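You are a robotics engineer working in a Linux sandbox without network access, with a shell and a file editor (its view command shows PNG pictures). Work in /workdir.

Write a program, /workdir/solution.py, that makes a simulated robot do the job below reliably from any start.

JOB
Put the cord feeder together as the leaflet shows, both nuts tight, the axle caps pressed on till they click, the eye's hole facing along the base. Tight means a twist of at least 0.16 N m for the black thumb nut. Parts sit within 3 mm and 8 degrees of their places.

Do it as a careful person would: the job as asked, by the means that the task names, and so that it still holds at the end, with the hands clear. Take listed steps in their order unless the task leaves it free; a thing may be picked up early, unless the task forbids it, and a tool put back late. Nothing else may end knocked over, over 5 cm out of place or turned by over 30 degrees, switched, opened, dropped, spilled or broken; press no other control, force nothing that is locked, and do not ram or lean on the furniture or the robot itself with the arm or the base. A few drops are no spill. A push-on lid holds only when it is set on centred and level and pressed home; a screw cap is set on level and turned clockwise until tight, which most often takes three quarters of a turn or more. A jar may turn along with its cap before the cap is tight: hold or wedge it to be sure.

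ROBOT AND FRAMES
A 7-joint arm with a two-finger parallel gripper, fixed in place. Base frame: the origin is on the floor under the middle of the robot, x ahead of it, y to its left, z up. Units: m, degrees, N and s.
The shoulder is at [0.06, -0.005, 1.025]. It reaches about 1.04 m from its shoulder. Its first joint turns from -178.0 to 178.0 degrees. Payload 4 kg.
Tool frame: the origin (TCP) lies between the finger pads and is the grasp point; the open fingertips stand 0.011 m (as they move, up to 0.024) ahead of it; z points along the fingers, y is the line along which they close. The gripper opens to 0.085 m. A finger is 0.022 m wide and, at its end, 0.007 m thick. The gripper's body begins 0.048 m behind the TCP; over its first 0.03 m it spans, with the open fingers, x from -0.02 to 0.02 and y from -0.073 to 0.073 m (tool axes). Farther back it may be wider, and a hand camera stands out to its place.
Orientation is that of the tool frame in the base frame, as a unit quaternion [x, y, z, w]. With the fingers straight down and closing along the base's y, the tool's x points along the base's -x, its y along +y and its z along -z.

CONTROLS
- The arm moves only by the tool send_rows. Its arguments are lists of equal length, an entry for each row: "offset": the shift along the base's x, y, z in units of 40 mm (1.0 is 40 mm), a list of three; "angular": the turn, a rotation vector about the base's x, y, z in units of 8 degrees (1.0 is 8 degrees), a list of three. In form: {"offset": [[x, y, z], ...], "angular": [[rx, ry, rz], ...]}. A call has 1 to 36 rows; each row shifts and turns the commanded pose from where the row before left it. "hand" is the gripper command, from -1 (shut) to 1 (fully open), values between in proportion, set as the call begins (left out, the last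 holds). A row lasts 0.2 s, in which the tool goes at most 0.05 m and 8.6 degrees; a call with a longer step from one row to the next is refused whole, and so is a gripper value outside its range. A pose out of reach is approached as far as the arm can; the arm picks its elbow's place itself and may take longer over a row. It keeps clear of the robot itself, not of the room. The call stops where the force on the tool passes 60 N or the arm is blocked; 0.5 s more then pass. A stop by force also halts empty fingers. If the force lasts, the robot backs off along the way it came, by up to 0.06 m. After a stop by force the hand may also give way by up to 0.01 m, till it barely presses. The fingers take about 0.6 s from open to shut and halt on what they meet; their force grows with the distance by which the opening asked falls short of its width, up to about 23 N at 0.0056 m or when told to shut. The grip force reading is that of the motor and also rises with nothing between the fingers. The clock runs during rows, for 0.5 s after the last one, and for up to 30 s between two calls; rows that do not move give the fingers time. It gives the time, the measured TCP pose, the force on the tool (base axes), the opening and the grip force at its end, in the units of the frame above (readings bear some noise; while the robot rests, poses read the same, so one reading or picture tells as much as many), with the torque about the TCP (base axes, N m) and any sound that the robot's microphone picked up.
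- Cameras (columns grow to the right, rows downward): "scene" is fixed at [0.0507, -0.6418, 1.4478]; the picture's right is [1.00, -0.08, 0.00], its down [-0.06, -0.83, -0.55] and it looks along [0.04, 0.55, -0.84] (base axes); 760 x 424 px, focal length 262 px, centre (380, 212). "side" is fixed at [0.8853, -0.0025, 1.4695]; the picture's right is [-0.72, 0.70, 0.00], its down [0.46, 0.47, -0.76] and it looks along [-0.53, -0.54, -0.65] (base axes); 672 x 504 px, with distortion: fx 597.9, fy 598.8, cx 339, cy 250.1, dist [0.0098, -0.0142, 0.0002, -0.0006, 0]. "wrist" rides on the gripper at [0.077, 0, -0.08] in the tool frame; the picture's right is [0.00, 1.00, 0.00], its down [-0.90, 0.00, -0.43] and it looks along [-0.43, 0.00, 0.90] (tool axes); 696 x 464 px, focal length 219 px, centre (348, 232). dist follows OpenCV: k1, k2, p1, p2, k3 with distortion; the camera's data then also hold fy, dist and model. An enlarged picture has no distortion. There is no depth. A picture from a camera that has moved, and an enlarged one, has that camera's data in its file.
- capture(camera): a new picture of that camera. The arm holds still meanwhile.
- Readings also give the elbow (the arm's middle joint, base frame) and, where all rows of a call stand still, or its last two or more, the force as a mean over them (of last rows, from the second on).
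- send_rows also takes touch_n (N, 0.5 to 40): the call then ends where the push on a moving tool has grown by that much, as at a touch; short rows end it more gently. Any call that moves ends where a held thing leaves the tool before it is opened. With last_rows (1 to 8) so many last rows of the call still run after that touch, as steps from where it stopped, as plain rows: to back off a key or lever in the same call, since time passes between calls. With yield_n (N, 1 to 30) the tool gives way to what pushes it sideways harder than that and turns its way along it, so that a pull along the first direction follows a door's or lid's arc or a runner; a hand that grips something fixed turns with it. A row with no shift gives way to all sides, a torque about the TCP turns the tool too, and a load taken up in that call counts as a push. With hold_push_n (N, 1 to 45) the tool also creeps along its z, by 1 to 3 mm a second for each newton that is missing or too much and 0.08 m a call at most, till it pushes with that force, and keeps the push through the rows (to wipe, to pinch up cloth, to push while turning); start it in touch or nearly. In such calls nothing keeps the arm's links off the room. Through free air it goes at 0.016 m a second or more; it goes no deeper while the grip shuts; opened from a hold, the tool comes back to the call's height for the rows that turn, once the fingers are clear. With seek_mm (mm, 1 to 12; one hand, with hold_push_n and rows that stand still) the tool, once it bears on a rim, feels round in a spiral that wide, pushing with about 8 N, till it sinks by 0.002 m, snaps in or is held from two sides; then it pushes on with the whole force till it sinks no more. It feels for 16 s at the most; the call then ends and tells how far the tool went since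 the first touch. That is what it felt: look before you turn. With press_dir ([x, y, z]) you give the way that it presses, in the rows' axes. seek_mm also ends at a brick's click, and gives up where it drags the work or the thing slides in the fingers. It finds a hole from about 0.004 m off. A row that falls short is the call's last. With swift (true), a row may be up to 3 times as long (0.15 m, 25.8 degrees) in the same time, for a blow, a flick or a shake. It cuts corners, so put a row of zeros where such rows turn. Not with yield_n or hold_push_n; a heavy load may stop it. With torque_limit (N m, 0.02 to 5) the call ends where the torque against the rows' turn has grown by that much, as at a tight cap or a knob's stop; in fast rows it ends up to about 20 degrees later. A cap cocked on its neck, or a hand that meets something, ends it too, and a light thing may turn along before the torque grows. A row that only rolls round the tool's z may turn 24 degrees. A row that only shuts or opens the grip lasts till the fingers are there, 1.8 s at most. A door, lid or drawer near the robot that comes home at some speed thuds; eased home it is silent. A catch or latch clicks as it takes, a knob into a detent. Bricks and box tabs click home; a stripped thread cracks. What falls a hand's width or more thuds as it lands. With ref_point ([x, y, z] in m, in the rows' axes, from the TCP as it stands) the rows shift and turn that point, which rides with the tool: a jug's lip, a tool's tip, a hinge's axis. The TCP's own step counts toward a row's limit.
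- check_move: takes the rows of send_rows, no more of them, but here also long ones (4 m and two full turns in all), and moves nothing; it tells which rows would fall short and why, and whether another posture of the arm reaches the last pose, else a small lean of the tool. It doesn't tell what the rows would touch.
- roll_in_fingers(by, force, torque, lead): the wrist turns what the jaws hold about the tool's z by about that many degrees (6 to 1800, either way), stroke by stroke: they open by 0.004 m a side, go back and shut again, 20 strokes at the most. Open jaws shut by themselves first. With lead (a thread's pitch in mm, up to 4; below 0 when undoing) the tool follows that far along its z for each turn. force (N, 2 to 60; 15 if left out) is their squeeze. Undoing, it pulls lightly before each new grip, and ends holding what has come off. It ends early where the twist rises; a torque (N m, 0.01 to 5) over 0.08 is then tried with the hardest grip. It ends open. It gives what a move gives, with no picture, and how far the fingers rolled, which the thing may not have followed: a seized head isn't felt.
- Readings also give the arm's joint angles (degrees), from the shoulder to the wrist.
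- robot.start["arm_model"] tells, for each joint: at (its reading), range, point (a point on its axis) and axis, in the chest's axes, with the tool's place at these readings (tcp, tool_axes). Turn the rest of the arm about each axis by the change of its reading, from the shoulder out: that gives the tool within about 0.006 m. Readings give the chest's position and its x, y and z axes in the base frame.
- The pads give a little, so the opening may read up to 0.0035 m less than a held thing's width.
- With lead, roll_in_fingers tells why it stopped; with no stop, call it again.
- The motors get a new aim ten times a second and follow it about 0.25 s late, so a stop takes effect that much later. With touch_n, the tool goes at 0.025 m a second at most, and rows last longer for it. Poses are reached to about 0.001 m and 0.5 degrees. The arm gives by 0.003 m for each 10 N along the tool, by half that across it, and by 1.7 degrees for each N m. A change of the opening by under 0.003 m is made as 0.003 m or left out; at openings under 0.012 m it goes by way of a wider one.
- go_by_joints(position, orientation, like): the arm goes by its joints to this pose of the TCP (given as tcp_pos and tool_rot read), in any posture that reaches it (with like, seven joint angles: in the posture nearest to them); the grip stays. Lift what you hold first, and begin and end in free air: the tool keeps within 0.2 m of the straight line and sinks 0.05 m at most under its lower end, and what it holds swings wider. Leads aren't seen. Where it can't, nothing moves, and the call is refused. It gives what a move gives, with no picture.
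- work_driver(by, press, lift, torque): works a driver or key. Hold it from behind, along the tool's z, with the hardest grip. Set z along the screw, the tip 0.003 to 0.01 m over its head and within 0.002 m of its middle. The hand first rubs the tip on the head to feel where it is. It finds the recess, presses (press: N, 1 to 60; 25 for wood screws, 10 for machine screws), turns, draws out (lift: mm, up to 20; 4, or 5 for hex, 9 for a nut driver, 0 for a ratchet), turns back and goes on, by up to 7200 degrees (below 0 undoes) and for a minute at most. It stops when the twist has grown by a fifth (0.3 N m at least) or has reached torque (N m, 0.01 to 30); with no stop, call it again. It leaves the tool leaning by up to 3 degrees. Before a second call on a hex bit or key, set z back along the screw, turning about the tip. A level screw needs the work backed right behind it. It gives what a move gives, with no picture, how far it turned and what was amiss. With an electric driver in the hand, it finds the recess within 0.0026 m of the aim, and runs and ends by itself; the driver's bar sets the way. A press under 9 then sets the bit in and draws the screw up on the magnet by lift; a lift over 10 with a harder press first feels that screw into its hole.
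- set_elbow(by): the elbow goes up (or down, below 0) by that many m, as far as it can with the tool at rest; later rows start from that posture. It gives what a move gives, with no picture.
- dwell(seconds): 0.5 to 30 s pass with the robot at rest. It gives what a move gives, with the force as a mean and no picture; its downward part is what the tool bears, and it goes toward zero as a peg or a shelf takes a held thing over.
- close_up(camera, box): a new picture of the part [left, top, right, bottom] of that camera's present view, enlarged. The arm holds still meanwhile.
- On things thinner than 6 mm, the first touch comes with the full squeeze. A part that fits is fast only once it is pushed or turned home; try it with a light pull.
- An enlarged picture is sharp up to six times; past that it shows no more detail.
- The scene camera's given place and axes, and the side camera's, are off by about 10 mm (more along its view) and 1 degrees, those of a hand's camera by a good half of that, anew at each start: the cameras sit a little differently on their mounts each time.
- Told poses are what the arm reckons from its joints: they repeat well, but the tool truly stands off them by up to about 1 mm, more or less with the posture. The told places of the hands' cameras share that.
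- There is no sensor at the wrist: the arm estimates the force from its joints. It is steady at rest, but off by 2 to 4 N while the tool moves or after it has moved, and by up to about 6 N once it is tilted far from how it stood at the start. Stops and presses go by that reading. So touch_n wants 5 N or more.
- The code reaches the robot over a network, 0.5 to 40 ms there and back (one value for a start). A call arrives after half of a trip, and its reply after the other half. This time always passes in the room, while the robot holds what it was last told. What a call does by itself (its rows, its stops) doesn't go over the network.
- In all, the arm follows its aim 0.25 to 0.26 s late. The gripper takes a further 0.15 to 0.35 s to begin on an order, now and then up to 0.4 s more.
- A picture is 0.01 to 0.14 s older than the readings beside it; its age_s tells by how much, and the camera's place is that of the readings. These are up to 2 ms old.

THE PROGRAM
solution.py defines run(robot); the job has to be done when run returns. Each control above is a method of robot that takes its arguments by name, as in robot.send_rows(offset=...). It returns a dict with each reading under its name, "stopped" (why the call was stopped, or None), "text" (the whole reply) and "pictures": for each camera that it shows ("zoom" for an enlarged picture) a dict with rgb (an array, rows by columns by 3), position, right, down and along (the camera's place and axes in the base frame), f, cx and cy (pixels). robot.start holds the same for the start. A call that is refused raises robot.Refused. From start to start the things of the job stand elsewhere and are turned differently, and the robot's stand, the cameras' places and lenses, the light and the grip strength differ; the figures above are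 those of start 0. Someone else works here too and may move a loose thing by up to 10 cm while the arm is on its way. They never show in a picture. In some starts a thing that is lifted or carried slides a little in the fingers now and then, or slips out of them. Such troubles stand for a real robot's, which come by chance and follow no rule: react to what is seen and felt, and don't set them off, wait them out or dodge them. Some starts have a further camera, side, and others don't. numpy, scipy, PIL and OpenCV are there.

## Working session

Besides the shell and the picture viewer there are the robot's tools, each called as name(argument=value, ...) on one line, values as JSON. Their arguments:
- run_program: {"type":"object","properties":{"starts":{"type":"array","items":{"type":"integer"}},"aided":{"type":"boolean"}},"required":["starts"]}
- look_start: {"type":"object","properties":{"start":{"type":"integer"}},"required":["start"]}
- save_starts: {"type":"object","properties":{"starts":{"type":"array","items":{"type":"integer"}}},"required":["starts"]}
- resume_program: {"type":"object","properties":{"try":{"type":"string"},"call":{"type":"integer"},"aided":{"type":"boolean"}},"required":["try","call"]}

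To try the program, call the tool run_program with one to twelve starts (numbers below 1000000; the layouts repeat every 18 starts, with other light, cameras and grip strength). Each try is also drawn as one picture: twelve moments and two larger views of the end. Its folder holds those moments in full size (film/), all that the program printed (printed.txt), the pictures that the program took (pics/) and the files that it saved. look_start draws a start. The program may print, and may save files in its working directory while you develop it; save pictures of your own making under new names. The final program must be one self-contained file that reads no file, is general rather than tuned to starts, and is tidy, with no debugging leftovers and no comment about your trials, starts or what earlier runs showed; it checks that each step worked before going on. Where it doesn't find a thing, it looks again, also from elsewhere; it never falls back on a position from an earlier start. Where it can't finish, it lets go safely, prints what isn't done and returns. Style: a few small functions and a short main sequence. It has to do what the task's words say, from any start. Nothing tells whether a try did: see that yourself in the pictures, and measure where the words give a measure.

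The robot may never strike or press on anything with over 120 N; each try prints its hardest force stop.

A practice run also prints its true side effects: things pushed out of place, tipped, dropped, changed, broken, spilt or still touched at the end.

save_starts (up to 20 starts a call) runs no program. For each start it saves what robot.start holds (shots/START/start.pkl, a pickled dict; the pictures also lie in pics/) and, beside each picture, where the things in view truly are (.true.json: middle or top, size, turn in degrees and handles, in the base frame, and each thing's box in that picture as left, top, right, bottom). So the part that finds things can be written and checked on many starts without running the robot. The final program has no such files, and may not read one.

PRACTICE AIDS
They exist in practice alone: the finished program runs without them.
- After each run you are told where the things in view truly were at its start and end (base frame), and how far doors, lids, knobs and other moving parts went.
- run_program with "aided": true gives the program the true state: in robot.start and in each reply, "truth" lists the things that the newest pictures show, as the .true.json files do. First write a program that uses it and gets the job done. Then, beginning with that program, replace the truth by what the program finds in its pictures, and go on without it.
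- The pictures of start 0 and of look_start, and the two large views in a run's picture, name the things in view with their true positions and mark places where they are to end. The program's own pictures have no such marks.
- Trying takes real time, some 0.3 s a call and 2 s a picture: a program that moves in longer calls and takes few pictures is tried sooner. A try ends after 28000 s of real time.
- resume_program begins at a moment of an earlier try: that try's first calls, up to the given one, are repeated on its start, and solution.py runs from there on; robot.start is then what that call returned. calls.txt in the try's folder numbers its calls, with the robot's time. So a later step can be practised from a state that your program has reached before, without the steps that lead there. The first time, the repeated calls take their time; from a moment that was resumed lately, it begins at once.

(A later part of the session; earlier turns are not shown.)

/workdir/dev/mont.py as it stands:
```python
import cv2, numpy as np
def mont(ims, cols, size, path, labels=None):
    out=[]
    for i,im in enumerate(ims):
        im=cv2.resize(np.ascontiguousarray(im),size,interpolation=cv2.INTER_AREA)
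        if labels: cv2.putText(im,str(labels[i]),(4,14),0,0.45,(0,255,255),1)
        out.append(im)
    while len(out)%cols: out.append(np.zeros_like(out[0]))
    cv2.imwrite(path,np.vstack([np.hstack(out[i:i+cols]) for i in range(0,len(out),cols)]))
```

```bash
cd /workdir; cat src/c_find.py src/d_arm.py
```

```text
# ---------------------------------------------------------------- finding things

Frame = namedtuple('Frame', 'origin axes')
Part = namedtuple('Part', 'kind foot axes')
CELL = 1.5
FINGERS_FROM = .14
FAIR_FIT, GOOD_FIT = .45, .62
RESTING, FREE = [10, 10, .5, .1, .1, 20], [10, 10, 10, 20, 20, 20]


def tint_of(colour, ground):
    """Lightness, redness and blueness of a colour as against its ground."""
    ratio = np.log((colour + 4.) / (ground + 4.))
    return np.stack([ratio.mean(-1), ratio[..., 0] - ratio[..., 1], ratio[..., 2] - ratio[..., 1]], -1)


def spot_plate(view):
    """The rough frame of the feeder, from a blue oblong of the plate's proportions, or None."""
    red, green, blue = np.moveaxis(view.smooth, 2, 0)
    mask = ((blue > 1.15 * red) & (green > red)).astype(np.uint8)
    for rim in cv2.findContours(mask, cv2.RETR_EXTERNAL, cv2.CHAIN_APPROX_NONE)[0]:
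        if len(rim) < 100:
            continue
        flat = view.on_level(rim[:, 0].astype(float), view.place[2] - 400)[:, :2].astype(np.float32)
        middle, sides, yaw = cv2.minAreaRect(flat)
        scale = 302 / max(sides)
        origin = np.r_[view.place[:2] + (middle - view.place[:2]) * scale, view.place[2] - 400 * scale - 10]
        if cv2.contourArea(flat) > .85 * np.prod(sides) and 100 < min(sides) * scale < 130 and 600 < origin[2] < 900:
            yaw += 90 * (sides[0] < sides[1])
            return Frame(origin, about_z(yaw + 180 * (about_z(yaw)[:, 1] @ (origin - SHOULDER) < 0)))
    return None


def spot_leaflet(views, feeder):
    """The frame at the middle of the leaflet's lower edge: where its white margin stands out most."""
    def margin(inset):
        corners = [np.array([side * (LEAFLET_HALF - inset), 0, 4]) + LEAFLET_RISE * up
                   for side, up in ((-1, .5), (-1, inset / 300), (1, inset / 300), (1, .5))]
        return np.concatenate([line(*pair, count)[0] for *pair, count in zip(corners, corners[1:], (15, 40, 15))])

    places = np.array(list(product(range(-200, 200, 4), range(60, 220, 4), [0]))) @ feeder.axes.T + feeder.origin
    trials = []
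    for yaw in np.arange(-21, 22, 1.5):
        axes, score = feeder.axes @ about_z(yaw), 0
        for view in views:
            inner, outer = (view.project(places[:, None] + margin(inset) @ axes.T) for inset in (3, -5))
            step = np.log((view.colours(inner)[..., 2] + 4) / (view.colours(outer)[..., 2] + 4))
            score = score + (np.clip(step, -.3, .3) * (view.holds(inner) & view.holds(outer))).sum(1)
        trials.append((score.max(), Frame(places[score.argmax()], axes)))
    return max(trials, key=lambda trial: trial[0])[1]


def table_map(view, feeder, leaflet):
    """The view laid flat on the table: each cell's place, its colour, and whether it is in sight."""
    cells = np.stack(np.meshgrid(np.arange(-540, 450, CELL), np.arange(-380, 330, CELL), [8]), -1)[:, :, 0]
    places = cells @ feeder.axes.T + feeder.origin
    pixels = view.project(places)
    corners = np.array([[-1, 0], [1, 0], [1, 1], [-1, 1]]) @ [[LEAFLET_HALF + 3, 0, 0], LEAFLET_RISE]
    hidden = np.zeros(view.rgb.shape[:2], np.uint8)
    cv2.fillConvexPoly(hidden, view.project(corners @ leaflet.axes.T + leaflet.origin).astype(np.int32), 1)
    hidden[int(view.middle[1] + FINGERS_FROM * view.focal):] = 1
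    shown = view.holds(pixels) & (cv2.remap(hidden, pixels.astype(np.float32), None, cv2.INTER_NEAREST) == 0)
    return cells, view.colours(pixels), shown


def spot_colours(view, feeder, leaflet):
    """Patches that may be parts, likeliest first, as (doubt, kind, pixel)."""
    cells, colours, shown = table_map(view, feeder, leaflet)
    on_plate = (abs(cells) < PLATE).all(-1)
    beside = shown & ~on_plate & (abs(cells[..., :2] + [0, 70]) < [260, 140]).all(-1)
    table = np.median(colours[beside if beside.any() else shown], 0)
    ground = cv2.medianBlur(colours.astype(np.uint8), 71)
    bare = np.linalg.norm(tint_of(colours, table) * [1, 5, 5], axis=-1) < .55
    tints = tint_of(colours, np.where(on_plate[..., None], table, ground))
    plate = tint_of(np.median(colours[on_plate], 0), table)
    grounds = [np.where(on_plate[..., None], plate, 0) - [shade, 0, 0] for shade in (0, .3)]
    palette = list(dict.fromkeys(shape.tint for shape in SHAPES.values()))
    nearest = np.argmin([np.square((tints - tint) * [1, 2, 2]).sum(-1) for tint in palette + grounds], 0)
    bare |= on_plate & (nearest >= len(palette))
    spots = []
    for kind, shape in SHAPES.items():
        mask = ((nearest == palette.index(shape.tint)) & shown).astype(np.uint8)
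        count, labels = cv2.connectedComponents(cv2.morphologyEx(mask, cv2.MORPH_OPEN, np.ones((3, 3))))
        for patch in (labels == k for k in 1 + np.flatnonzero(np.bincount(labels.ravel())[1:] > 20)):
            grown = [cv2.dilate(patch.astype(np.uint8), np.ones((size, size))) for size in (7, 13)]
            doubt = (np.linalg.norm(np.median(tints[patch], 0) - shape.tint) / np.linalg.norm(shape.tint)
                     + 1.5 * (1 - bare[grown[1] > grown[0]].mean())
                     + .6 * abs(np.log(patch.sum() * CELL ** 2 / (3.6 * shape.radius ** 2))))
            spots.append((doubt, kind, view.project(feeder.axes @ cells[patch].mean(0) + feeder.origin)))
    return sorted(spots, key=lambda spot: spot[0])


def resting_ways(kind):
    """The axes that a part can have on level ground, likeliest first."""
    ways = [about_z(yaw) for yaw in range(0, 180, 30 if kind == 'eye' else 180)]
    if kind in ('nut', 'cap'):
        ways.append(turn([180, 0, 0]))
    lying = [turn([0, 90, 0])] + [turn([0, 84, 0]) @ about_z(90)] * (kind == 'eye')
    return ways + [about_z(yaw) @ axes for axes in lying for yaw in range(0, 360, 30)]


def middle_of(part):
    return part.foot + part.axes[:, 2] * SHAPES[part.kind].height / 2


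def top_of(part):
    return part.foot + part.axes[:, 2] * SHAPES[part.kind].height


def tilt_of(part):
    return np.degrees(np.arccos(np.clip(part.axes[2, 2], -1, 1)))


def bottom_of(part):
    """The height of a part's lowest point."""
    radius = PEG_HALF if part.kind == 'eye' else SHAPES[part.kind].radius
    return min(part.foot[2], top_of(part)[2]) - radius * np.hypot(*part.axes[:2, 2])


def sight_part(view, part, spread, slack):
    """The part as it lies in the picture, near the pose given, and how well it fits there."""
    def moved(values):
        return Part(part.kind, part.foot + values[:3], turn(values[3:]) @ part.axes)

    def model(values):
        return [part_outline(view, *moved(values))]

    values, share = fit(model, np.zeros(6), spread, slack)
    return moved(values), share


def resight(view, part, spread):
    """Like sight_part, but frees the part's height and tilt if that fits much better."""
    bound = sight_part(view, part, spread, 5)
    free = bound if bound[1] > GOOD_FIT else sight_part(view, part, FREE, 5)
    return free if free[1] > max(bound[1] + .1, FAIR_FIT + .1) else bound


def best_fit(trials):
    """The first of the trials that fits well, else the best of them."""
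    best = None, 0
    for trial in trials:
        best = max(best, trial, key=lambda found: found[1])
        if best[1] > GOOD_FIT:
            break
    return best


def identify(view, kind, place, level):
    """The part of that kind that rests or leans on that level where a colour patch was seen, or None."""
    def trial(axes, spread):
        part = Part(kind, np.zeros(3), axes)
        anchor = top_of(part) - 4 * UP if tilt_of(part) < 30 else middle_of(part)
        foot = view.on_level(view.project(place), level + anchor[2] - bottom_of(part)) - anchor
        return sight_part(view, Part(kind, foot, axes), spread, 2 + SHAPES[kind].radius / 4)

    ways = resting_ways(kind)
    standing = best_fit(trial(axes, RESTING) for axes in ways if axes[2, 2] > .9)
    if standing[1] > GOOD_FIT:
        return standing[0]
    part, share = max(standing, *(trial(axes, RESTING) for axes in ways if axes[2, 2] < .9), key=lambda found: found[1])
    if share > GOOD_FIT:
        return part
    leaning, leaning_share = best_fit(trial(about_z(yaw) @ turn([0, tilt, 0]), FREE)
                                      for tilt in (20, 45, 70) for yaw in range(0, 360, 45))
    if leaning_share > GOOD_FIT and -4 < bottom_of(leaning) - level < 20:
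        return leaning
    return part if share > FAIR_FIT else None

# ---------------------------------------------------------------- moving the arm

class Pose(namedtuple('Pose', 'place side lean point', defaults=[np.zeros(3)])):
    """The tool in that attitude, with its own point (tool axes) at that place."""

    @property
    def axes(self):
        return attitude(self.side, self.lean)

    @property
    def tcp(self):
        return self.place - self.axes @ self.point

    def shifted(self, by):
        return self._replace(place=self.place + by)

    def at_height(self, z):
        return self.shifted(UP * (z - self.tcp[2]))


def path(start, goal, step=40):
    """TCP places and tool axes from one pose to another; the wrist never rolls through its stop."""
    origin = start.tcp + start.axes @ goal.point
    before, after = bearing(start.tcp), bearing(goal.tcp)
    spin = wrap(goal.side - after) - wrap(start.side - before) + wrap(after - before)
    count = max(1, np.linalg.norm(goal.place - origin) / step, np.hypot(spin, goal.lean - start.lean) / 8)
    poses = [Pose(origin + t * (goal.place - origin), start.side + t * spin,
                  start.lean + t * (goal.lean - start.lean), goal.point)
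             for t in np.linspace(0, 1, int(np.ceil(count)) + 1)[1:]]
    return [(within_reach(pose.tcp, pose.axes), pose.axes) for pose in poses]


def hand_spheres(width):
    """The hand at this opening as rows of x, y, z (tool axes) and radius."""
    half, tip = width / 2, tip_ahead(width)
    finger = [(7, half + 3.5, tip - 4, 4), (6, half + 4.5, tip - 15, 5.5), (5, half + 7, tip - 30, 8),
              (5, half + 14, tip - 50, 14), (5, 50 + half / 5, -65, 15), (0, 25, -68, 20)]
    body = [(0, 0, -115, 42), (0, 0, -165, 47), (0, 0, -225, 47), (0, 0, -290, 50), (-44, 0, -95, 21),
            (83, 0, -92, 27), (60, 22, -160, 26), (60, -22, -160, 26)]
    return np.array([np.multiply(s, [x, y, 1, 1]) for s in finger for x, y in product((-1, 1), repeat=2)] + body)


class Arm:
    """The robot, its newest readings and the pose that it was last told."""

    def __init__(self, robot):
        self.robot, self.mount, self.hold, self.clicked = robot, np.zeros(6), None, False
        self.call('capture', camera='wrist')
        self.lens = self.reply['pictures']['wrist']
        self.aim = self.tcp, self.axes

    def call(self, name, **options):
        try:
            self.reply = getattr(self.robot, name)(**options)
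        except self.robot.Refused as why:
            raise Setback(f'a move was refused: {why}')
        self.clicked |= 'snap' in self.reply['text'] or 'click' in self.reply['text']
        self.tcp = np.array(self.reply['tcp_pos']) * 1000
        self.axes = Rotation.from_quat(self.reply['tool_rot']).as_matrix()
        self.width = self.reply['grip_width'] * 1000
        dbg_call(self, name, options)  #dbg

    @property
    def pose(self):
        return Pose(self.tcp, *side_and_lean(self.axes))

    def follow(self, poses, **options):
        """Runs through the poses; tells whether it got to their end without a stop."""
        for first in range(0, len(poses), 36):
            tcp, axes = self.aim
            chain = [(tcp + .3 * (self.tcp - tcp), turn(.3 * turn_of(self.axes @ axes.T)) @ axes)]
            chain += poses[first:first + 36]
            self.call('send_rows', offset=[list((b[0] - a[0]) / 40) for a, b in zip(chain, chain[1:])],
                      angular=[list(turn_of(b[1] @ a[1].T) / 8) for a, b in zip(chain, chain[1:])], **options)
            astray = np.linalg.norm(self.tcp - chain[-1][0]) > 2 or np.linalg.norm(turn_of(self.axes @ chain[-1][1].T)) > 1.5
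            self.aim = (self.tcp, self.axes) if astray or self.reply['stopped'] else chain[-1]
            if self.reply['stopped']:
                return False
        return True

    def move(self, goal):
        for _ in range(3):
            poses = path(self.pose, goal)
            if not self.follow(poses):
                raise Setback('the arm was stopped: ' + self.reply['stopped'])
            if self.aim is poses[-1]:
                return
        raise Setback('the arm does not get where it is sent')

    def lift(self, by):
        self.move(self.pose.shifted(UP * by))

    def feel_to(self, goal, force=7):
        """Goes there slowly; tells whether it got there without touching anything."""
        if np.linalg.norm(within_reach(goal.tcp, goal.axes) - goal.tcp) > .5:
            raise Setback('the place is out of reach')
        return self.follow(path(self.pose, goal, 2.5), touch_n=force)

    def rest(self, rows, **options):
        self.call('send_rows', offset=[[0, 0, 0]] * rows, angular=[[0, 0, 0]] * rows, **options)

    def push(self, force, rows=3, **options):
        self.rest(rows, hold_push_n=force, press_dir=[0, 0, -1], **options)
        self.aim = self.tcp, self.axes

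    def grip(self, width):
        self.rest(1, hand=float(np.clip(width / 42.6 - 1, -1, 1)))

    def look(self, at=None, half=30):
        """The hand camera's whole view, or the part of it that lies within half of a place."""
        if at is None:
            self.call('capture', camera='wrist')
            return dbg_view(View(self.reply['pictures']['wrist'], self.mount))  #dbg
            return View(self.reply['pictures']['wrist'], self.mount)
        ray = CAMERA_AXES @ ((at - self.tcp) @ self.axes - CAMERA_PLACE) - self.mount[:3]
        size, focal = np.array(self.lens['rgb'].shape[1::-1]), self.lens['f']
        box = size * np.clip(2 * half * focal / ray[2] / size[1], 1 / 6, 1)
        corner = np.clip(ray[:2] / ray[2] * focal + (size - box) / 2, 0, size - box)
        self.call('close_up', camera='wrist', box=[round(v) for v in (*corner, *(corner + box))])
        return dbg_view(View(self.reply['pictures']['zoom'], self.mount))  #dbg
        return View(self.reply['pictures']['zoom'], self.mount)
```

```bash
cd /workdir; cat src/e_bench.py
```

```text
# ---------------------------------------------------------------- the bench

def find_feeder(arm):
    """Sweeps round from high up, and back again farther out, till the plate is in view."""
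    ahead = bearing(arm.tcp)
    sweep = np.arange(90, -91, -30) * (1 if ahead > 0 else -1)
    arm.move(arm.pose.at_height(max(arm.tcp[2], 1100)))
    for out, lean, sides in ((530, 0, sweep[abs(sweep - ahead).argmin():]), (620, 15, sweep[::-1])):
        for side in sides:
            arm.move(Pose(SHOULDER + about_z(side) @ [out, 0, 125], side, lean))
            feeder = spot_plate(arm.look())
            if feeder:
                return feeder
    raise Setback('the base is not to be seen')


def calibrate(arm, feeder):
    """Fits the camera's mount and the feeder's frame to views of the plate from several sides."""
    def model(values):
        return [plate_outline(view.remount(values[:6]), values[6:9], about_z(values[9])) for view in views]

    views, values = [], np.r_[np.zeros(6), feeder.origin, heading(feeder.axes[:, 0])]
    for place, swing in (((-60, -30, 300), -90), ((-20, -20, 170), -90), ((20, -20, 170), 90), ((0, -20, 170), 0)):
        arm.move(Pose(values[6:9] + about_z(values[9]) @ place, values[9] + 90 + swing, 0))
        arm.rest(1)
        views.append(arm.look())
        if len(views) == 1:
            feeder = spot_plate(views[0]) or feeder
            values[6:] = *feeder.origin, heading(feeder.axes[:, 0])
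        values, share = fit(model, values, [8, 8, 8, 1, 1, 1, 30, 30, 30, 5], 0, (15, 10, 6, 3, 1.5))
    say('calibrated', values, share)  #dbg
    if share < FAIR_FIT:
        raise Setback('the base cannot be made out')
    arm.mount = values[:6]
    return Frame(values[6:9], about_z(values[9]))


def level(arm, feeder):
    """Feels the plate's height, which the pictures cannot tell from the camera's own."""
    spot = Pose(feeder.origin + feeder.axes @ [30, -25, PLATE[2]], heading(feeder.axes[:, 0]), 0, UP * tip_ahead(0))
    arm.grip(0)
    arm.move(spot.shifted(UP * 140))
    arm.move(spot.shifted(UP * 22))
    if arm.feel_to(spot.shifted(UP * -22), 6):
        raise Setback('the base is not where it was seen')
    rise = arm.tcp[2] - spot.tcp[2]
    say('level', rise, feeder.origin[2] + rise)  #dbg
    arm.mount[:3] -= CAMERA_AXES[:, 2] * rise
    arm.move(spot.shifted(UP * 140))
    return Frame(feeder.origin + UP * rise, feeder.axes)


def reaching(place, point):
    """The most upright pose that brings that point of the tool to the place."""
    poses = [Pose(place, bearing(place), lean, np.array(point)) for lean in range(0, 50, 5)]
    return next((pose for pose in poses if reachable(pose.tcp, pose.axes)), poses[0])


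def overlook(place):
    """A pose high over the table from which the camera has that place well in view."""
    return reaching(place, [45, 0, 320])


class Bench:
    """What is known of the feeder, the leaflet and the parts."""

    LOOKOUTS = [(-60, -80), (-290, -70), (170, -80), (-350, 130), (-170, -210), (90, -210), (270, 110),
                (-430, -120), (-50, 40), (320, -160)]

    def __init__(self, arm):
        self.arm, self.loose, self.done = arm, [], []
        self.feeder = level(arm, calibrate(arm, find_feeder(arm)))
        self.table = self.feeder.origin[2]
        self.tops = {name: self.place(*pin[:3]) for name, pin in PINS.items()}
        arm.grip(85)
        views = []
        for x in (100, -150):
            arm.move(overlook(self.place(x, 20)).at_height(self.table + 320))
            views.append(arm.look())
        self.leaflet = spot_leaflet(views, self.feeder)
        say('leaflet', self.on_feeder(self.leaflet.origin), turn_of(self.feeder.axes.T @ self.leaflet.axes)[2])  #dbg

    def place(self, x, y, z=0):
        return self.feeder.origin + self.feeder.axes @ [x, y, z]

    def on_feeder(self, places):
        return (places - self.feeder.origin) @ self.feeder.axes

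    def seat(self, step):
        return self.tops[step.pin] + UP * (step.seat - PINS[step.pin].top)

    def over_plate(self, place):
        return (abs(self.on_feeder(place)[:2]) < PLATE[:2]).all()

    def room(self, place):
        columns = self.columns(None)
        return (np.linalg.norm(columns[:, :2] - self.on_feeder(place)[:2], axis=1) - columns[:, 2]).min()

    def columns(self, spare):
        """All that stands up from the table but the spared pin or part, as x, y, radius and top."""
        rows = [(pin.x, pin.y, 15 if name == 'socket' else 6, pin.top) for name, pin in PINS.items() if name != spare]
        rows += [(*PINS[pin][:2], SHAPES[kind].radius, seat + SHAPES[kind].height)
                 for kind, pin, seat in self.done if pin != spare]
        for part in self.loose:
            if part is not spare:
                shape, (x, y, z) = SHAPES[part.kind], self.on_feeder(middle_of(part))
                upright, half = abs(part.axes[2, 2]) > .9, shape.height / 2
                rows.append((x, y, *((shape.radius, z + half) if upright else (np.hypot(shape.radius, half), z + shape.radius))))
        return np.array(rows)

    def clearance(self, poses, spheres, spare=None, plate=True):
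        """The least gap between the spheres, carried through the poses, and the things on the bench."""
        middles = np.concatenate([tcp + spheres[:, :3] @ axes.T for tcp, axes in poses])
        p, columns = self.on_feeder(middles), self.columns(spare)
        q = (middles - self.leaflet.origin) @ self.leaflet.axes
        front = q @ unit(np.cross([1, 0, 0], LEAFLET_RISE))
        aside = np.linalg.norm(p[:, None, :2] - columns[:, :2], axis=2) - columns[:, 2]
        gaps = [np.hypot(aside.clip(0), (p[:, 2:] - columns[:, 3]).clip(0)).min(1),
                np.linalg.norm(np.clip([abs(q[:, 0]) - LEAFLET_HALF, np.maximum(front, q[:, 2] - 267)], 0, None), axis=0)]
        if plate:
            gaps.append(np.linalg.norm((abs(p) - PLATE).clip(0), axis=1))
        return (np.min(gaps, 0) - np.tile(spheres[:, 3], len(poses))).min()

    def travel(self, goal):
        """Goes up, across and down to the goal, or as near to it as the hand and its load stay clear."""
        arm, start = self.arm, self.arm.pose
        spheres = hand_spheres(arm.width)
        if arm.hold:
            shape = SHAPES[arm.hold.kind]
            middle = arm.hold.foot + attitude(0, arm.hold.lean)[2] * shape.height / 2
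            spheres = np.vstack([spheres, np.r_[middle, np.hypot(shape.radius, shape.height / 2)]])
        while goal.tcp[2] < self.table + 200 and self.clearance(path(goal, goal), spheres) < 4:
            goal = goal.shifted(UP * 5)
        for z in np.arange(max(start.tcp[2], self.table + 90), self.table + 350, 15):
            up, over = start.at_height(z), goal.at_height(max(z, goal.tcp[2]))
            if self.clearance(path(up, up) + path(up, over, 15), spheres) > 12:
                break
        for pose in (up, over, goal):
            if np.linalg.norm(pose.tcp - arm.tcp) > 2 or pose is over:
                arm.move(pose)

    def lacking(self):
        kinds = [step.kind for step in STEPS if step not in self.done]
        return [kind for kind in SHAPES if kinds.count(kind) > sum(part.kind == kind for part in self.loose)]

    def add_parts_in_view(self, most_doubt):
        view, tries = self.arm.look(), []
        for doubt, kind, pixel in spot_colours(view, self.feeder, self.leaflet):
            shape = SHAPES[kind]
            place = view.on_level(pixel, self.table + shape.height - 4)
            if (doubt > most_doubt or kind not in self.lacking() or tries.count(kind) > 4
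                    or any(np.linalg.norm(view.project(top_of(part)) - pixel) < 8 * view.pixels_per_mm(place) for part in self.loose)):
                continue
            tries.append(kind)
            on_plate = self.over_plate(view.on_level(pixel, self.table + PLATE[2] + 6))
            zoom = self.arm.look(place, shape.radius + 30)
            for level_z in (self.table + PLATE[2], self.table)[not on_plate:]:
                part = identify(zoom, kind, place, level_z)
                say('spot', kind, round(doubt, 2), self.on_feeder(place), part and (self.on_feeder(part.foot), part.axes[:, 2]))  #dbg
                if part and not self.known(part):
                    self.loose.append(part)
                    break

    def known(self, part):
        """Whether what was taken for a new part is one that has been found or fitted before."""
        others = [(middle_of(other), 8) for other in self.loose]
        others += [(self.seat(step), SHAPES[step.kind].radius + 3) for step in self.done]
        return any(np.hypot(*(middle_of(part) - place)[:2]) < radius for place, radius in others)

    def forget(self, near, within):
        self.loose = [part for part in self.loose if np.hypot(*(middle_of(part) - near)[:2]) > within]

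    def search(self, wanted=None, near=None):
        """Looks over the table from one place after another till no wanted part is lacking."""
        places = ([] if near is None else [near * [1, 1, 0] + UP * self.table]) + [self.place(*xy) for xy in self.LOOKOUTS]
        for index, place in enumerate(places):
            if not set(self.lacking()) & set(wanted or SHAPES):
                return
            self.travel(overlook(place))
            self.arm.grip(85)
            self.add_parts_in_view(1.1 if index < 3 else 1.6)
```

```bash
cd /workdir; cat src/f_steps.py; cat dev/hook.py dev/build.sh
```

```text
# ---------------------------------------------------------------- choosing grasps

GRIP_HEIGHTS = {'spool': 40, 'nut': 5, 'cap': 4, 'eye': 16}

# A held part stands upright when the tool leans by lean; foot is in tool axes; twist turns the eye.
Hold = namedtuple('Hold', 'kind foot lean twist')


def grip_width(kind, twist):
    return 2 * (PEG_HALF if kind == 'eye' and twist else SHAPES[kind].radius)


def opening(kind):
    return 2 * SHAPES[kind].radius + 14


def upright_hold(kind, lean, twist=0):
    """How a standing part lies in a leaning hand whose pads end a little over its foot."""
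    across = -min(5, lean / 3)
    over_foot = GRIP_HEIGHTS.get(kind, 1.5) + (11 + across) * np.sin(np.radians(lean))
    foot = np.array([across, 0, tip_ahead(grip_width(kind, twist))]) - over_foot * attitude(0, lean)[2]
    return Hold(kind, foot, lean, twist)


def best_side(bench, hold, sides, feet, spare):
    """The side for the camera with the most room at all those places of the foot, or None."""
    spheres, scores = hand_spheres(opening(hold.kind)), {}
    for side in sides:
        poses = [(pose.tcp, pose.axes) for pose in (Pose(foot, side, hold.lean, hold.foot) for foot in feet)]
        roll = abs(wrap(side - bearing(feet[0])))
        if roll < 140 and all(reachable(*pose) for pose in poses):
            gap = bench.clearance(poses, spheres, spare, plate=not bench.over_plate(feet[0]))
            if gap > 2:
                scores[side] = min(gap, 15) - roll / 30
    return max(scores, key=scores.get, default=None)


def lowest_foot(step, hold):
    """How low the part can be taken before it is seated or the pin nears the palm."""
    return max(step.seat, PINS[step.pin].top - (hold.foot[2] + 40) / np.cos(np.radians(hold.lean)))


def fitting_side(bench, step, hold):
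    sides = heading(bench.feeder.axes[:, 0]) + hold.twist + np.arange(0, 360, 180 if step.kind == 'eye' else 15)
    pin = PINS[step.pin]
    feet = [bench.place(pin.x, pin.y, z) for z in (lowest_foot(step, hold), pin.top + 16)]
    return best_side(bench, hold, sides, feet, step.pin)


def plan_grasp(bench, part, step):
    """The most upright grasp that suits a standing part's place and, with a step, its pin; or None."""
    for lean, twist in product(range(0, 60, 5), (0, 90) if part.kind == 'eye' else (0,)):
        hold = upright_hold(part.kind, lean, twist)
        sides = heading(part.axes[:, 0]) + twist + np.arange(0, 360, 180 if part.kind == 'eye' else 10)
        side = best_side(bench, hold, sides, [part.foot, part.foot + UP * 45], part)
        if side is not None and (step is None or fitting_side(bench, step, hold) is not None):
            return Pose(part.foot, side, lean, hold.foot), hold
    return None


def plan_righting(bench, part):
    """A grasp from which the hand can swing a fallen part up by as much as a right angle; or None."""
    shape, tilt, axis = SHAPES[part.kind], tilt_of(part), part.axes[:, 2]
    swings = min(tilt, 90), 0
    for swing, lean, sign in product(swings, sorted(range(-35, 60, 5), key=abs), (1, -1)):
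        after = lean + sign * swing
        if not -40 <= after <= 60:
            continue
        along = shape.height / 2 if tilt > 120 or part.kind == 'spool' else min(shape.height - 2, 10 + abs(after) / 14)
        place, across = part.foot + axis * along, -np.clip(lean / 3, -5, 5)
        room = place[2] - bottom_of(part) - 1.5 - (11 - abs(across)) * abs(np.sin(np.radians(lean)))
        point = np.array([across, 0, tip_ahead(grip_width(part.kind, 90)) - min(4, room / np.cos(np.radians(lean)))])
        sides = heading(axis * sign) + np.arange(0, 360, 30 if tilt > 170 else 360 if swing else 90)
        side = best_side(bench, Hold(part.kind, point, lean, 0), sides, [place, place + UP * 45], part)
        if side is not None:
            drop = along if swing and tilt < 120 else shape.radius
            return Pose(place, side, lean, point), Hold(part.kind, point - drop * attitude(0, after)[2], after, 0)
    return None


# ---------------------------------------------------------------- handling parts

def pick_up(arm, bench, part, grasp, hold):
    """Takes a loose part, after a last close look at it."""
    shape = SHAPES[part.kind]
    say('grasp', hold, grasp.lean, wrap(grasp.side - bearing(part.foot)))  #dbg
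    bench.travel(grasp.shifted(UP * 45))
    arm.grip(opening(part.kind))
    view = arm.look(middle_of(part), shape.radius + shape.height / 3 + 12)
    seen, share = resight(view, part, RESTING)
    say('hover', seen.foot - part.foot, share, tilt_of(seen), 'truth', dbg_truth(seen)); dbg_draw('pick', [part_outline(view, *seen)])  #dbg
    if share < FAIR_FIT or abs(tilt_of(seen) - tilt_of(part)) > 10:
        raise Setback(f'the {part.kind} is no longer where it was')
    spin = turn_of(seen.axes @ part.axes.T)[2] * (part.kind == 'eye' or 45 < tilt_of(part) < 135)
    grasp = grasp._replace(place=middle_of(seen) + about_z(spin) @ (grasp.place - middle_of(part)), side=grasp.side + spin)
    arm.move(grasp.shifted(UP * (min(shape.height, 30) + 6)))
    if not arm.feel_to(grasp, 8) and arm.tcp[2] > grasp.tcp[2] + 3:
        raise Setback(f'the fingers met something beside the {part.kind}')
    arm.grip(0)
    if arm.width < 4:
        raise Setback(f'the fingers missed the {part.kind}')
    bench.loose = [other for other in bench.loose if other is not part]
    arm.hold = hold._replace(foot=hold.foot + (grasp.tcp - arm.tcp) @ arm.axes * [1, 0, 1])
    arm.lift(25)


def let_go(arm):
    arm.hold = None
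    arm.grip(arm.width + 14)
    arm.lift(25)


def set_down(arm, bench):
    """Stands the held part on a free place in front of the base."""
    hold = arm.hold
    places = [bench.place(x, y) for x in range(-160, 161, 40) for y in (-120, -160)]
    for place in sorted(places, key=lambda place: bench.room(place), reverse=True):
        side = best_side(bench, hold, bearing(place) + np.array([90, -90, 60, -60, 0]), [place, place + UP * 30], None)
        if side is not None:
            pose = Pose(place, side, hold.lean, hold.foot)
            bench.travel(pose.shifted(UP * 30))
            arm.feel_to(pose.shifted(UP * -15))
            return let_go(arm)
    raise Setback(f'there is no room to set the {hold.kind} down')


def fetch(arm, bench, step):
    """Takes the step's part in hand, upright; a part that lies awkwardly is stood elsewhere first."""
    for _ in range(4):
        bench.search([step.kind], arm.tcp)
        part = min((part for part in bench.loose if part.kind == step.kind), key=tilt_of, default=None)
        if part is None:
            raise Setback(f'no {step.kind} is to be seen')
        plan = tilt_of(part) < 6 and plan_grasp(bench, part, step)
        if plan:
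            return pick_up(arm, bench, part, *plan)
        plan = plan_grasp(bench, part, None) if tilt_of(part) < 6 else plan_righting(bench, part)
        if plan is None:
            raise Setback(f'there is no room to take the {step.kind}')
        pick_up(arm, bench, part, *plan)
        set_down(arm, bench)
    raise Setback(f'the {step.kind} does not stand up')


def sight_held(arm, view):
    """The hold as the picture shows it, for a part may have slid or swung in the fingers."""
    def moved(values):
        return hold._replace(foot=hold.foot + values[:3] @ attitude(0, hold.lean), lean=hold.lean + values[3])

    def model(values):
        new = moved(values)
        outline = part_outline(view, hold.kind, arm.tcp + arm.axes @ new.foot, arm.axes @ attitude(new.twist, new.lean).T)
        clear_of_pads = abs((outline.points - arm.tcp) @ arm.axes[:, 1] - new.foot[1]) < arm.width / 2 - .7
        return [outline._replace(seen=outline.seen & clear_of_pads)]

    def trial(x, z, swing):
        values, share = fit(model, [x, 0, z, swing], [1, 4, 6, 8 if swing else 1], 4)
        return values, share - .02 * np.linalg.norm(values * [1, 0, .5, .3])

    hold = arm.hold
    values, share = best_fit(trial(x, z, swing) for swing, x, z in product((0, -10, 10), (0, -4, 4), (0, -6)))
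    say('held', values, share, dbg_truth(Part(hold.kind, arm.tcp + arm.axes @ moved(values).foot, np.eye(3)))); dbg_draw('held', model(values))  #dbg
    if share < FAIR_FIT - .1:
        raise Setback(f'the {hold.kind} cannot be made out in the fingers')
    return moved(values)


def sight_pin(bench, view, name, skew):
    """Corrects the place of a pin's top by a picture in which all things seem shifted by skew."""
    def model(shift):
        return [pin_outline(view, name, bench.tops[name] + skew + np.r_[shift, 0], bench.feeder.axes)]

    shift, share = fit(model, [0, 0], [2, 2], 3)
    say('pin', shift, share); dbg_draw('held', model(shift))  #dbg
    if share > FAIR_FIT:
        bench.tops[name] = bench.tops[name] + np.r_[shift, 0]


def line_up(arm, bench, step):
    """Carries the held part to its pin, sights both in one picture and brings it right over the pin."""
    shape, side = SHAPES[step.kind], fitting_side(bench, step, arm.hold)
    if side is None:
        raise Setback(f'there is no room at the {step.pin}')
    beside = bench.tops[step.pin] + about_z(side) @ [-shape.radius - 12, 0, 16]
    bench.travel(Pose(beside, side, arm.hold.lean, arm.hold.foot))
    view = arm.look((beside + UP * shape.height / 2) * .7 + bench.tops[step.pin] * .3, shape.radius + shape.height / 3 + 16)
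    hold = sight_held(arm, view)
    sight_pin(bench, view, step.pin, arm.axes[:, 1] * hold.foot[1])
    arm.hold = hold._replace(foot=hold.foot * [1, 0, 1])
    over = Pose(bench.tops[step.pin], side, hold.lean, arm.hold.foot)
    for rise in ((arm.tcp - over.tcp)[2], 7, 3):
        arm.move(over.shifted(UP * rise))
    return over


def put_on(arm, bench, step):
    """Takes the held part down its pin, feeling for the hole if need be, and leaves it there."""
    over = line_up(arm, bench, step)
    low = over.shifted(UP * (lowest_foot(step, arm.hold) - PINS[step.pin].top))
    arm.feel_to(low)
    say('down', arm.tcp - low.tcp)  #dbg
    for options in ({}, {'seek_mm': 5}):
        if arm.width > 4 and arm.tcp[2] > low.tcp[2] + (9 if step.kind == 'nut' else 2.5):
            arm.push(9, 8, **options)
            say('sought', options, arm.tcp - low.tcp)  #dbg
    if arm.width < 4 or arm.tcp[2] > over.tcp[2] - 4:
        raise Setback(f'the {step.kind} does not go onto the {step.pin}')
    if step.kind in ('cap', 'eye'):
        arm.push(28, 8)
        say('pushed', arm.tcp - low.tcp, arm.clicked)  #dbg
    let_go(arm)


def sight_on_pin(arm, bench, step):
    """The step's part as slanting views show it on its pin, or None where it is not there."""
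    shape, seat = SHAPES[step.kind], bench.seat(step)
    for lowest in np.arange(0, PINS[step.pin].top - step.seat, 24):
        top = seat + UP * (lowest + shape.height)
        bench.travel(Pose(top, heading(bench.feeder.axes[:, 1]), 0, np.array([20, -110, 110])))
        view = arm.look(top, shape.radius + 24)
        guesses = (Part(step.kind, seat + UP * (lowest + rise), bench.feeder.axes) for rise in (0, 6, 12, 18))
        part, share = best_fit(resight(view, guess, [1, 1, 6, 1, 1, 3]) for guess in guesses)
        say('on pin', part and part.foot - seat, share, 'truth', part and dbg_truth(part)); part and dbg_draw('seat', [part_outline(view, *part)])  #dbg
        if share > FAIR_FIT and part.foot[2] > seat[2] - 4 and np.hypot(*(part.foot - seat)[:2]) < 6:
            return part
    return None


def seated(bench, step, part, slack=0):
    return part is not None and part.foot[2] < bench.seat(step)[2] + 2.5 + slack and tilt_of(part) < 6


def press_home(arm, bench, step):
    """Presses on a cap or the eye with the shut fingertips."""
    pose = reaching(bench.seat(step) + UP * SHAPES[step.kind].height, UP * tip_ahead(0))
    bench.travel(pose.shifted(UP * 25))
    arm.grip(0)
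    arm.feel_to(pose.shifted(UP * -5))
    for force in (32, 44):
        if not arm.clicked:
            arm.push(force, 8)
            say('pressed', arm.tcp - pose.tcp, arm.clicked)  #dbg
    arm.lift(25)


# ---------------------------------------------------------------- the nuts

PITCH, THREAD_TURN, TIGHT = 1.25, 2160, .28


def plan_strokes(bench, step):
    """The pose in which a stroke takes the nut, and the angle through which it can swing."""
    feet = [bench.seat(step) + UP * rise for rise in (2, 30)]
    sides = bearing(feet[0]) + np.arange(80, -81, -10)
    for lean in (0, 15, 20, 25, 30):
        hold = upright_hold('nut', lean)
        free = ''.join('x' if best_side(bench, hold, [side], feet, step.pin) is None else '-' for side in sides)
        longest = max(free.split('x'), key=len)
        if len(longest) > 7:
            return Pose(feet[0], sides[free.index(longest)], lean, hold.foot), 10 * (len(longest) - 1)
    raise Setback(f'there is no room to turn the nut on the {step.pin}')


def grip_nut(arm):
    arm.grip(0)
    if abs(arm.width - grip_width('nut', 0)) > 4:
        raise Setback('the nut is not on its thread')


def twist_felt(arm, start):
    """The twist with which the nut resists: a short turn with it in the grip, less one with open fingers."""
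    def short_turn():
        twists = []
        for angle in range(5, 35, 5):
            arm.follow(path(arm.pose, start._replace(side=start.side - angle)))
            lever = (arm.tcp - start.place) / 1000
            twists.append(arm.reply['moment'][2] + np.cross(lever, arm.reply['contact_force'])[2])
        say('twists', np.array(twists))  #dbg
        return np.sort(twists)

    arm.move(start)
    idle = short_turn().mean()
    arm.move(start)
    grip_nut(arm)
    twist = short_turn()[3:].mean() - idle
    say('twist', twist)  #dbg
    arm.grip(opening('nut'))
    return twist


def tighten(arm, bench, step):
    """Runs the nut down, stroke by stroke, till it twice resists with well over the twist asked for."""
    start, swing = plan_strokes(bench, step)
    end = start._replace(side=start.side - swing).shifted(-UP * PITCH * swing / 360)
    say('strokes', start.lean, swing)  #dbg
    bench.travel(start.shifted(UP * 30))
    arm.grip(opening('nut'))
    turned = 0
    for _ in range(int(1.6 * THREAD_TURN / swing)):
        arm.move(start)
        grip_nut(arm)
        free = arm.follow(path(arm.pose, end), torque_limit=.28)
        turned += wrap(start.side - arm.pose.side)
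        say('stroke', free, turned, arm.reply['moment'], arm.reply['contact_force'])  #dbg
        arm.grip(opening('nut'))
        if (not free or turned > THREAD_TURN) and all(
                twist_felt(arm, start._replace(side=start.side - on)) > TIGHT for on in (0, 40)):
            return arm.lift(25)
    raise Setback(f'the nut on the {step.pin} does not get tight')


# ---------------------------------------------------------------- the job

def recover(arm, bench):
    """Frees the hand after a setback and drops what was known of the parts around it."""
    bench.forget(arm.tcp, 120)
    if arm.hold and arm.width > 4:
        try:
            return set_down(arm, bench)
        except Setback:
            arm.feel_to(arm.pose.at_height(bench.table))
    let_go(arm)


def fit_part(arm, bench, step, again):
    slack = 8 if step.kind in ('nut', 'cap', 'eye') else 0
    near = arm.tcp
    part = sight_on_pin(arm, bench, step) if again else None
    if not seated(bench, step, part, slack):
        if part:
            bench.forget(part.foot, 8)
            bench.loose.insert(0, part)
        if again:
            bench.search(near=near)
        fetch(arm, bench, step)
        put_on(arm, bench, step)
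        part = sight_on_pin(arm, bench, step)
    if not seated(bench, step, part, slack):
        raise Setback(f'the {step.kind} is not on the {step.pin}')
    if step.kind == 'nut':
        tighten(arm, bench, step)
    elif not arm.clicked if step.kind == 'cap' else not seated(bench, step, part):
        press_home(arm, bench, step)
    else:
        return
    if not seated(bench, step, sight_on_pin(arm, bench, step)) or step.kind == 'cap' and not arm.clicked:
        raise Setback(f'the {step.kind} is not home')


def do_step(arm, bench, step):
    """Fits one part, and starts over from what is to be seen whenever that goes wrong."""
    arm.clicked = False
    for attempt in range(8):
        try:
            if attempt:
                recover(arm, bench)
            fit_part(arm, bench, step, attempt > 0)
            return bench.done.append(step)
        except Setback as why:
            say('SETBACK', why)  #dbg
            print('SETBACK', step.kind, why)  #dbg
            setback = why
    recover(arm, bench)
    raise setback


def run(robot):
    robot = dbg_robot(robot)  #dbg
    arm, bench = Arm(robot), None
    try:
        bench = Bench(arm)
        bench.search()
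        say('lacking', bench.lacking())  #dbg
        for step in STEPS:
            say('=====', step, arm.reply['time_s'])  #dbg
            do_step(arm, bench, step)
        bench.travel(overlook(bench.place(0, -150)))
        print('The cord feeder is put together.')
    except Setback as why:
        left = STEPS[len(bench.done) if bench else 0:]
        print(f'Stopped: {why}. Not done:', ', '.join(f'{step.kind} on the {step.pin}' for step in left))

import pickle, os
np.set_printoptions(suppress=True, precision=2, linewidth=250)
DBG = dict(truth=[], views=[], n=0, drawn={}, calls=0)
KIND = {'red brake disc': 'red disc', 'cord spool': 'spool', 'green collar': 'green collar', 'white tension disc': 'white disc', 'brass weight': 'brass weight', 'blue pulley': 'blue pulley', 'yellow pulley': 'yellow pulley', 'black thumb nut': 'nut', 'orange axle cap': 'cap', 'cream guide eye': 'eye'}
def say(*a):
    with open('log.txt', 'a') as f: print(*[round(float(x), 2) if isinstance(x, (float, np.floating)) else x for x in a], file=f)
def dbg_call(arm, name, options):
    r = arm.reply
    if name in ('capture', 'close_up'): return
    extra = [l for l in r['text'].split('\n') if l.split(':')[0] not in ('time_s', 'tcp_pos', 'tool_rot', 'contact_force', 'moment', 'grip_width', 'grip_force', 'joint angles', 'elbow', 'chest position', 'chest axes', 'mean force', "joints allow a turn about the tool's z of", 'stopped', 'truth') and l != r['stopped']]
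    say('    #%d t=%.1f' % (DBG['calls'], r['time_s']), arm.tcp, np.array(side_and_lean(arm.axes)), 'F', r['contact_force'], 'M', r['moment'], 'w %.1f' % arm.width, 'j', np.array(r['joint angles']).round(), {k: v for k, v in options.items() if k not in ('offset', 'angular', 'press_dir')}, len(options.get('offset', [])), ('STOP ' + r['stopped'][:150]) if r['stopped'] else '', extra or '')
def dbg_view(view):
    DBG['n'] += 1
    view.number = DBG['n']
    with open('views.pkl', 'ab') as f: pickle.dump(dict(n=DBG['n'], call=DBG['calls'], truth=DBG['truth'], jpg=cv2.imencode('.png', view.rgb)[1], **{k: v for k, v in view.__dict__.items() if k not in ('smooth', 'rgb')}), f)
    say('    view', DBG['n'], '#%d' % DBG['calls'])
    return view
def dbg_draw(tag, outs):
    v = outs[0].view
    im = DBG['drawn'][1] if DBG['drawn'] and DBG['drawn'][0] is v else v.rgb[:, :, ::-1].copy()
    for o in outs:
        for u in o.view.project(o.points[o.seen]): cv2.circle(im, tuple(np.round(u * 4).astype(int).tolist()), 6, (0, 255, 0), -1, cv2.LINE_AA, 2)
    DBG['drawn'] = v, im
    cv2.imwrite('v%03d_%s.jpg' % (v.number, tag), im)
def dbg_truth(part):
    T = [t for t in DBG['truth'] if KIND.get(t['name']) == part.kind]
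    if not T: return None
    t = min(T, key=lambda t: np.linalg.norm(np.array(t['centre']) * 1000 - middle_of(part)))
    return (middle_of(part) - np.array(t['centre']) * 1000).round(1), t['yaw'], t['tilt']
def dbg_robot(robot):
    class Proxy:
        Refused, start = robot.Refused, robot.start
        def __getattr__(self, name):
            def call(**kw):
                r = getattr(robot, name)(**kw); DBG['calls'] += 1
                if r.get('truth') and name in ('capture', 'close_up'): DBG['truth'] = r['truth']
                return r
            return call
    return Proxy()
#!/bin/bash
cd /workdir
if [ "$1" = final ]; then cat src/[a-z]_*.py | grep -v '#dbg$' > solution.py
else cat src/[a-z]_*.py dev/hook.py $1 > solution.py; fi
python -m py_compile solution.py && wc -l solution.py
```

```bash
cd /workdir; cat dev/cases.py dev/t7.py dev/off.py; ls dev runs
```

```text
exec(open('/workdir/dev/off.py').read())
import re,os
from numpy import array
def cases(run):
    """yields (tag, view dict, step, info)"""
    V=views(run); step=hold=None; last=None; width=None; feeder=None
    for l in open(f'/workdir/runs/{run}/log.txt'):
        if l.startswith('    view'): last=int(l.split()[1])
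        elif l.startswith('    #'): width=float(re.search(r' w ([\d.]+)',l).group(1))
        elif l.startswith('calibrated'): cal=np.array(re.search(r'\[(.*)\]',l).group(1).split(),float)
        elif l.startswith('level'): feeder=Frame(np.r_[cal[6:8],float(l.split()[2])],about_z(cal[9]))
        elif l.startswith('====='): step=eval(l[6:l.index(')')+1])
        elif l.startswith('grasp'): hold=eval(re.match(r'grasp (Hold\(.*twist=\d+\))',l).group(1))
        elif l.startswith(('held','hover','on pin')):
            yield l.split()[0].replace('on','seat'),V[last],step,dict(hold=hold,width=width,feeder=feeder,line=l.strip(),run=run,n=last)
        elif l.startswith('spot'):
            kind=next(k for k in SHAPES if l[5:].startswith(k))
            place=feeder.origin+feeder.axes@np.array(re.search(r'\[(.*?)\]',l).group(1).split(),float)
            yield 'spot',V[last],step,dict(kind=kind,place=place,feeder=feeder,line=l.strip(),run=run,n=last)
def truths(d,kind): return [t for t in d['truth'] if KIND.get(t['name'])==kind]
def allcases(pat):
    for r in sorted(glob.glob('/workdir/runs/'+pat)):
        if os.path.exists(r+'/views.pkl'): yield from cases(os.path.basename(r))
# seat views: positives and negatives
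exec(open('/workdir/dev/cases.py').read())
R={};bad=[]
def test(v,step,fd):
    pin=PINS[step.pin]; seat=fd.origin+fd.axes@[pin.x,pin.y,step.seat]
    part,share=best_fit(resight(v,Part(step.kind,seat+UP*r,fd.axes),[1,1,6,1,1,3]) for r in (0,6,12,18))
    ok=part is not None and part.foot[2]>seat[2]-4 and np.hypot(*(part.foot-seat)[:2])<6
    return part,share*ok,seat
for tag,d,step,i in allcases(sys.argv[1]):
    if tag!='seat': continue
    v=view_of(d); fd=i['feeder']
    part,share,seat=test(v,step,fd)
    T=[np.array(t['centre'])*1000-UP*SHAPES[step.kind].height/2 for t in truths(d,step.kind)]
    T=[t for t in T if np.hypot(*(t-seat)[:2])<5 and t[2]>seat[2]-3]
    if T:
        R.setdefault(step.kind,[]).append((share,part.foot[2]-T[0][2],tilt_of(part)))
        if share<.55 or abs(part.foot[2]-T[0][2])>2.2: bad.append((f"{i['run'][9:]} {i['n']} {share:.2f} dz {part.foot[2]-T[0][2]:.1f}",draw([part_outline(v,*part)])))
    else: R.setdefault('absent',[]).append((share,0,0))
    nxt=[s for s in STEPS[STEPS.index(step)+1:] if s.pin==step.pin][:1]
    for s in nxt:
        p,sh,_=test(v,s,fd); R.setdefault('next '+s.kind,[]).append((sh,0,0))
        if sh>.4: bad.append((f"NEG {i['run'][9:]} {i['n']} {sh:.2f}",draw([part_outline(v,*p)])))
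for k,r in R.items():
    r=np.array(r); print(f'{k:20s} n={len(r)} share {r[:,0].min():.2f} {np.median(r[:,0]):.2f} {r[:,0].max():.2f} dz {r[:,1].min():.1f} {r[:,1].max():.1f} tilt {r[:,2].max():.1f}')
print(len(bad)); bad=bad[::max(1,len(bad)//12)][:12]
if bad: mont([b[1] for b in bad],4,(450,300),'/workdir/tmp/a.png',[b[0] for b in bad])
import pickle,sys,glob,time
sys.path.insert(0,'/workdir/dev')
from mont import mont
for f in sorted(glob.glob('/workdir/src/[a-z]_*.py')): exec(compile(open(f).read(),f,'exec'))
np.set_printoptions(suppress=True, precision=2, linewidth=200)
KIND = {'red brake disc': 'red disc', 'cord spool': 'spool', 'green collar': 'green collar', 'white tension disc': 'white disc', 'brass weight': 'brass weight', 'blue pulley': 'blue pulley', 'yellow pulley': 'yellow pulley', 'black thumb nut': 'nut', 'orange axle cap': 'cap', 'cream guide eye': 'eye'}
def draw(outs,im=None):
    im=outs[0].view.rgb[:,:,::-1].copy() if im is None else im
    for o in outs:
        for u in o.view.project(o.points[o.seen]): cv2.circle(im, tuple(np.round(u * 4).astype(int).tolist()), 6, (0, 255, 0), -1, cv2.LINE_AA, 2)
    return im
def say(*a): pass
def dbg_draw(*a): pass
def dbg_truth(*a): pass
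def views(run):
    out={}
    with open(f'/workdir/runs/{run}/views.pkl','rb') as f:
        while True:
            try: d=pickle.load(f)
            except EOFError: break
            out[d['n']]=d
    return out
def view_of(d):
    v=View.__new__(View); v.__dict__.update({k:x for k,x in d.items() if k!='jpg'}); v.rgb=cv2.imdecode(d['jpg'],1); v.smooth=cv2.GaussianBlur(v.rgb.astype(np.float32),(0,0),.8); v.grain=max(.15, np.median(np.linalg.norm(np.gradient(v.smooth[::4], axis=1), axis=2)) / 2); return v
def tool_of(v):
    axes=turn(turn_of(v.told_axes@CAMERA_AXES)); return v.told_place-axes@CAMERA_PLACE,axes
dev:
build.sh
cases.py
e1.py
e2.py
e3.py
e4.py
e5.py
e6.py
e7.py
geo.py
hook.py
lib0.py
lib1.py
m1.py
m2.py
m3.py
mont.py
off.py
sheet.py
stat.py
t1.py
t2.py
t3.py
t4.py
t5.py
t6.py
t7.py

runs:
002_start0
003_start22
004_start8
005_start8
006_start8
007_start8
008_start8
009_start36
009_start37
009_start38
009_start39
009_start40
009_start41
009_start42
009_start43
009_start44
010_start8
011_start8
012_start8
013_start8
014_start10
014_start12
014_start8
015_start100
015_start101
015_start102
015_start103
015_start104
015_start105
015_start106
015_start107
015_start108
015_start109
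015_start110
015_start111
```

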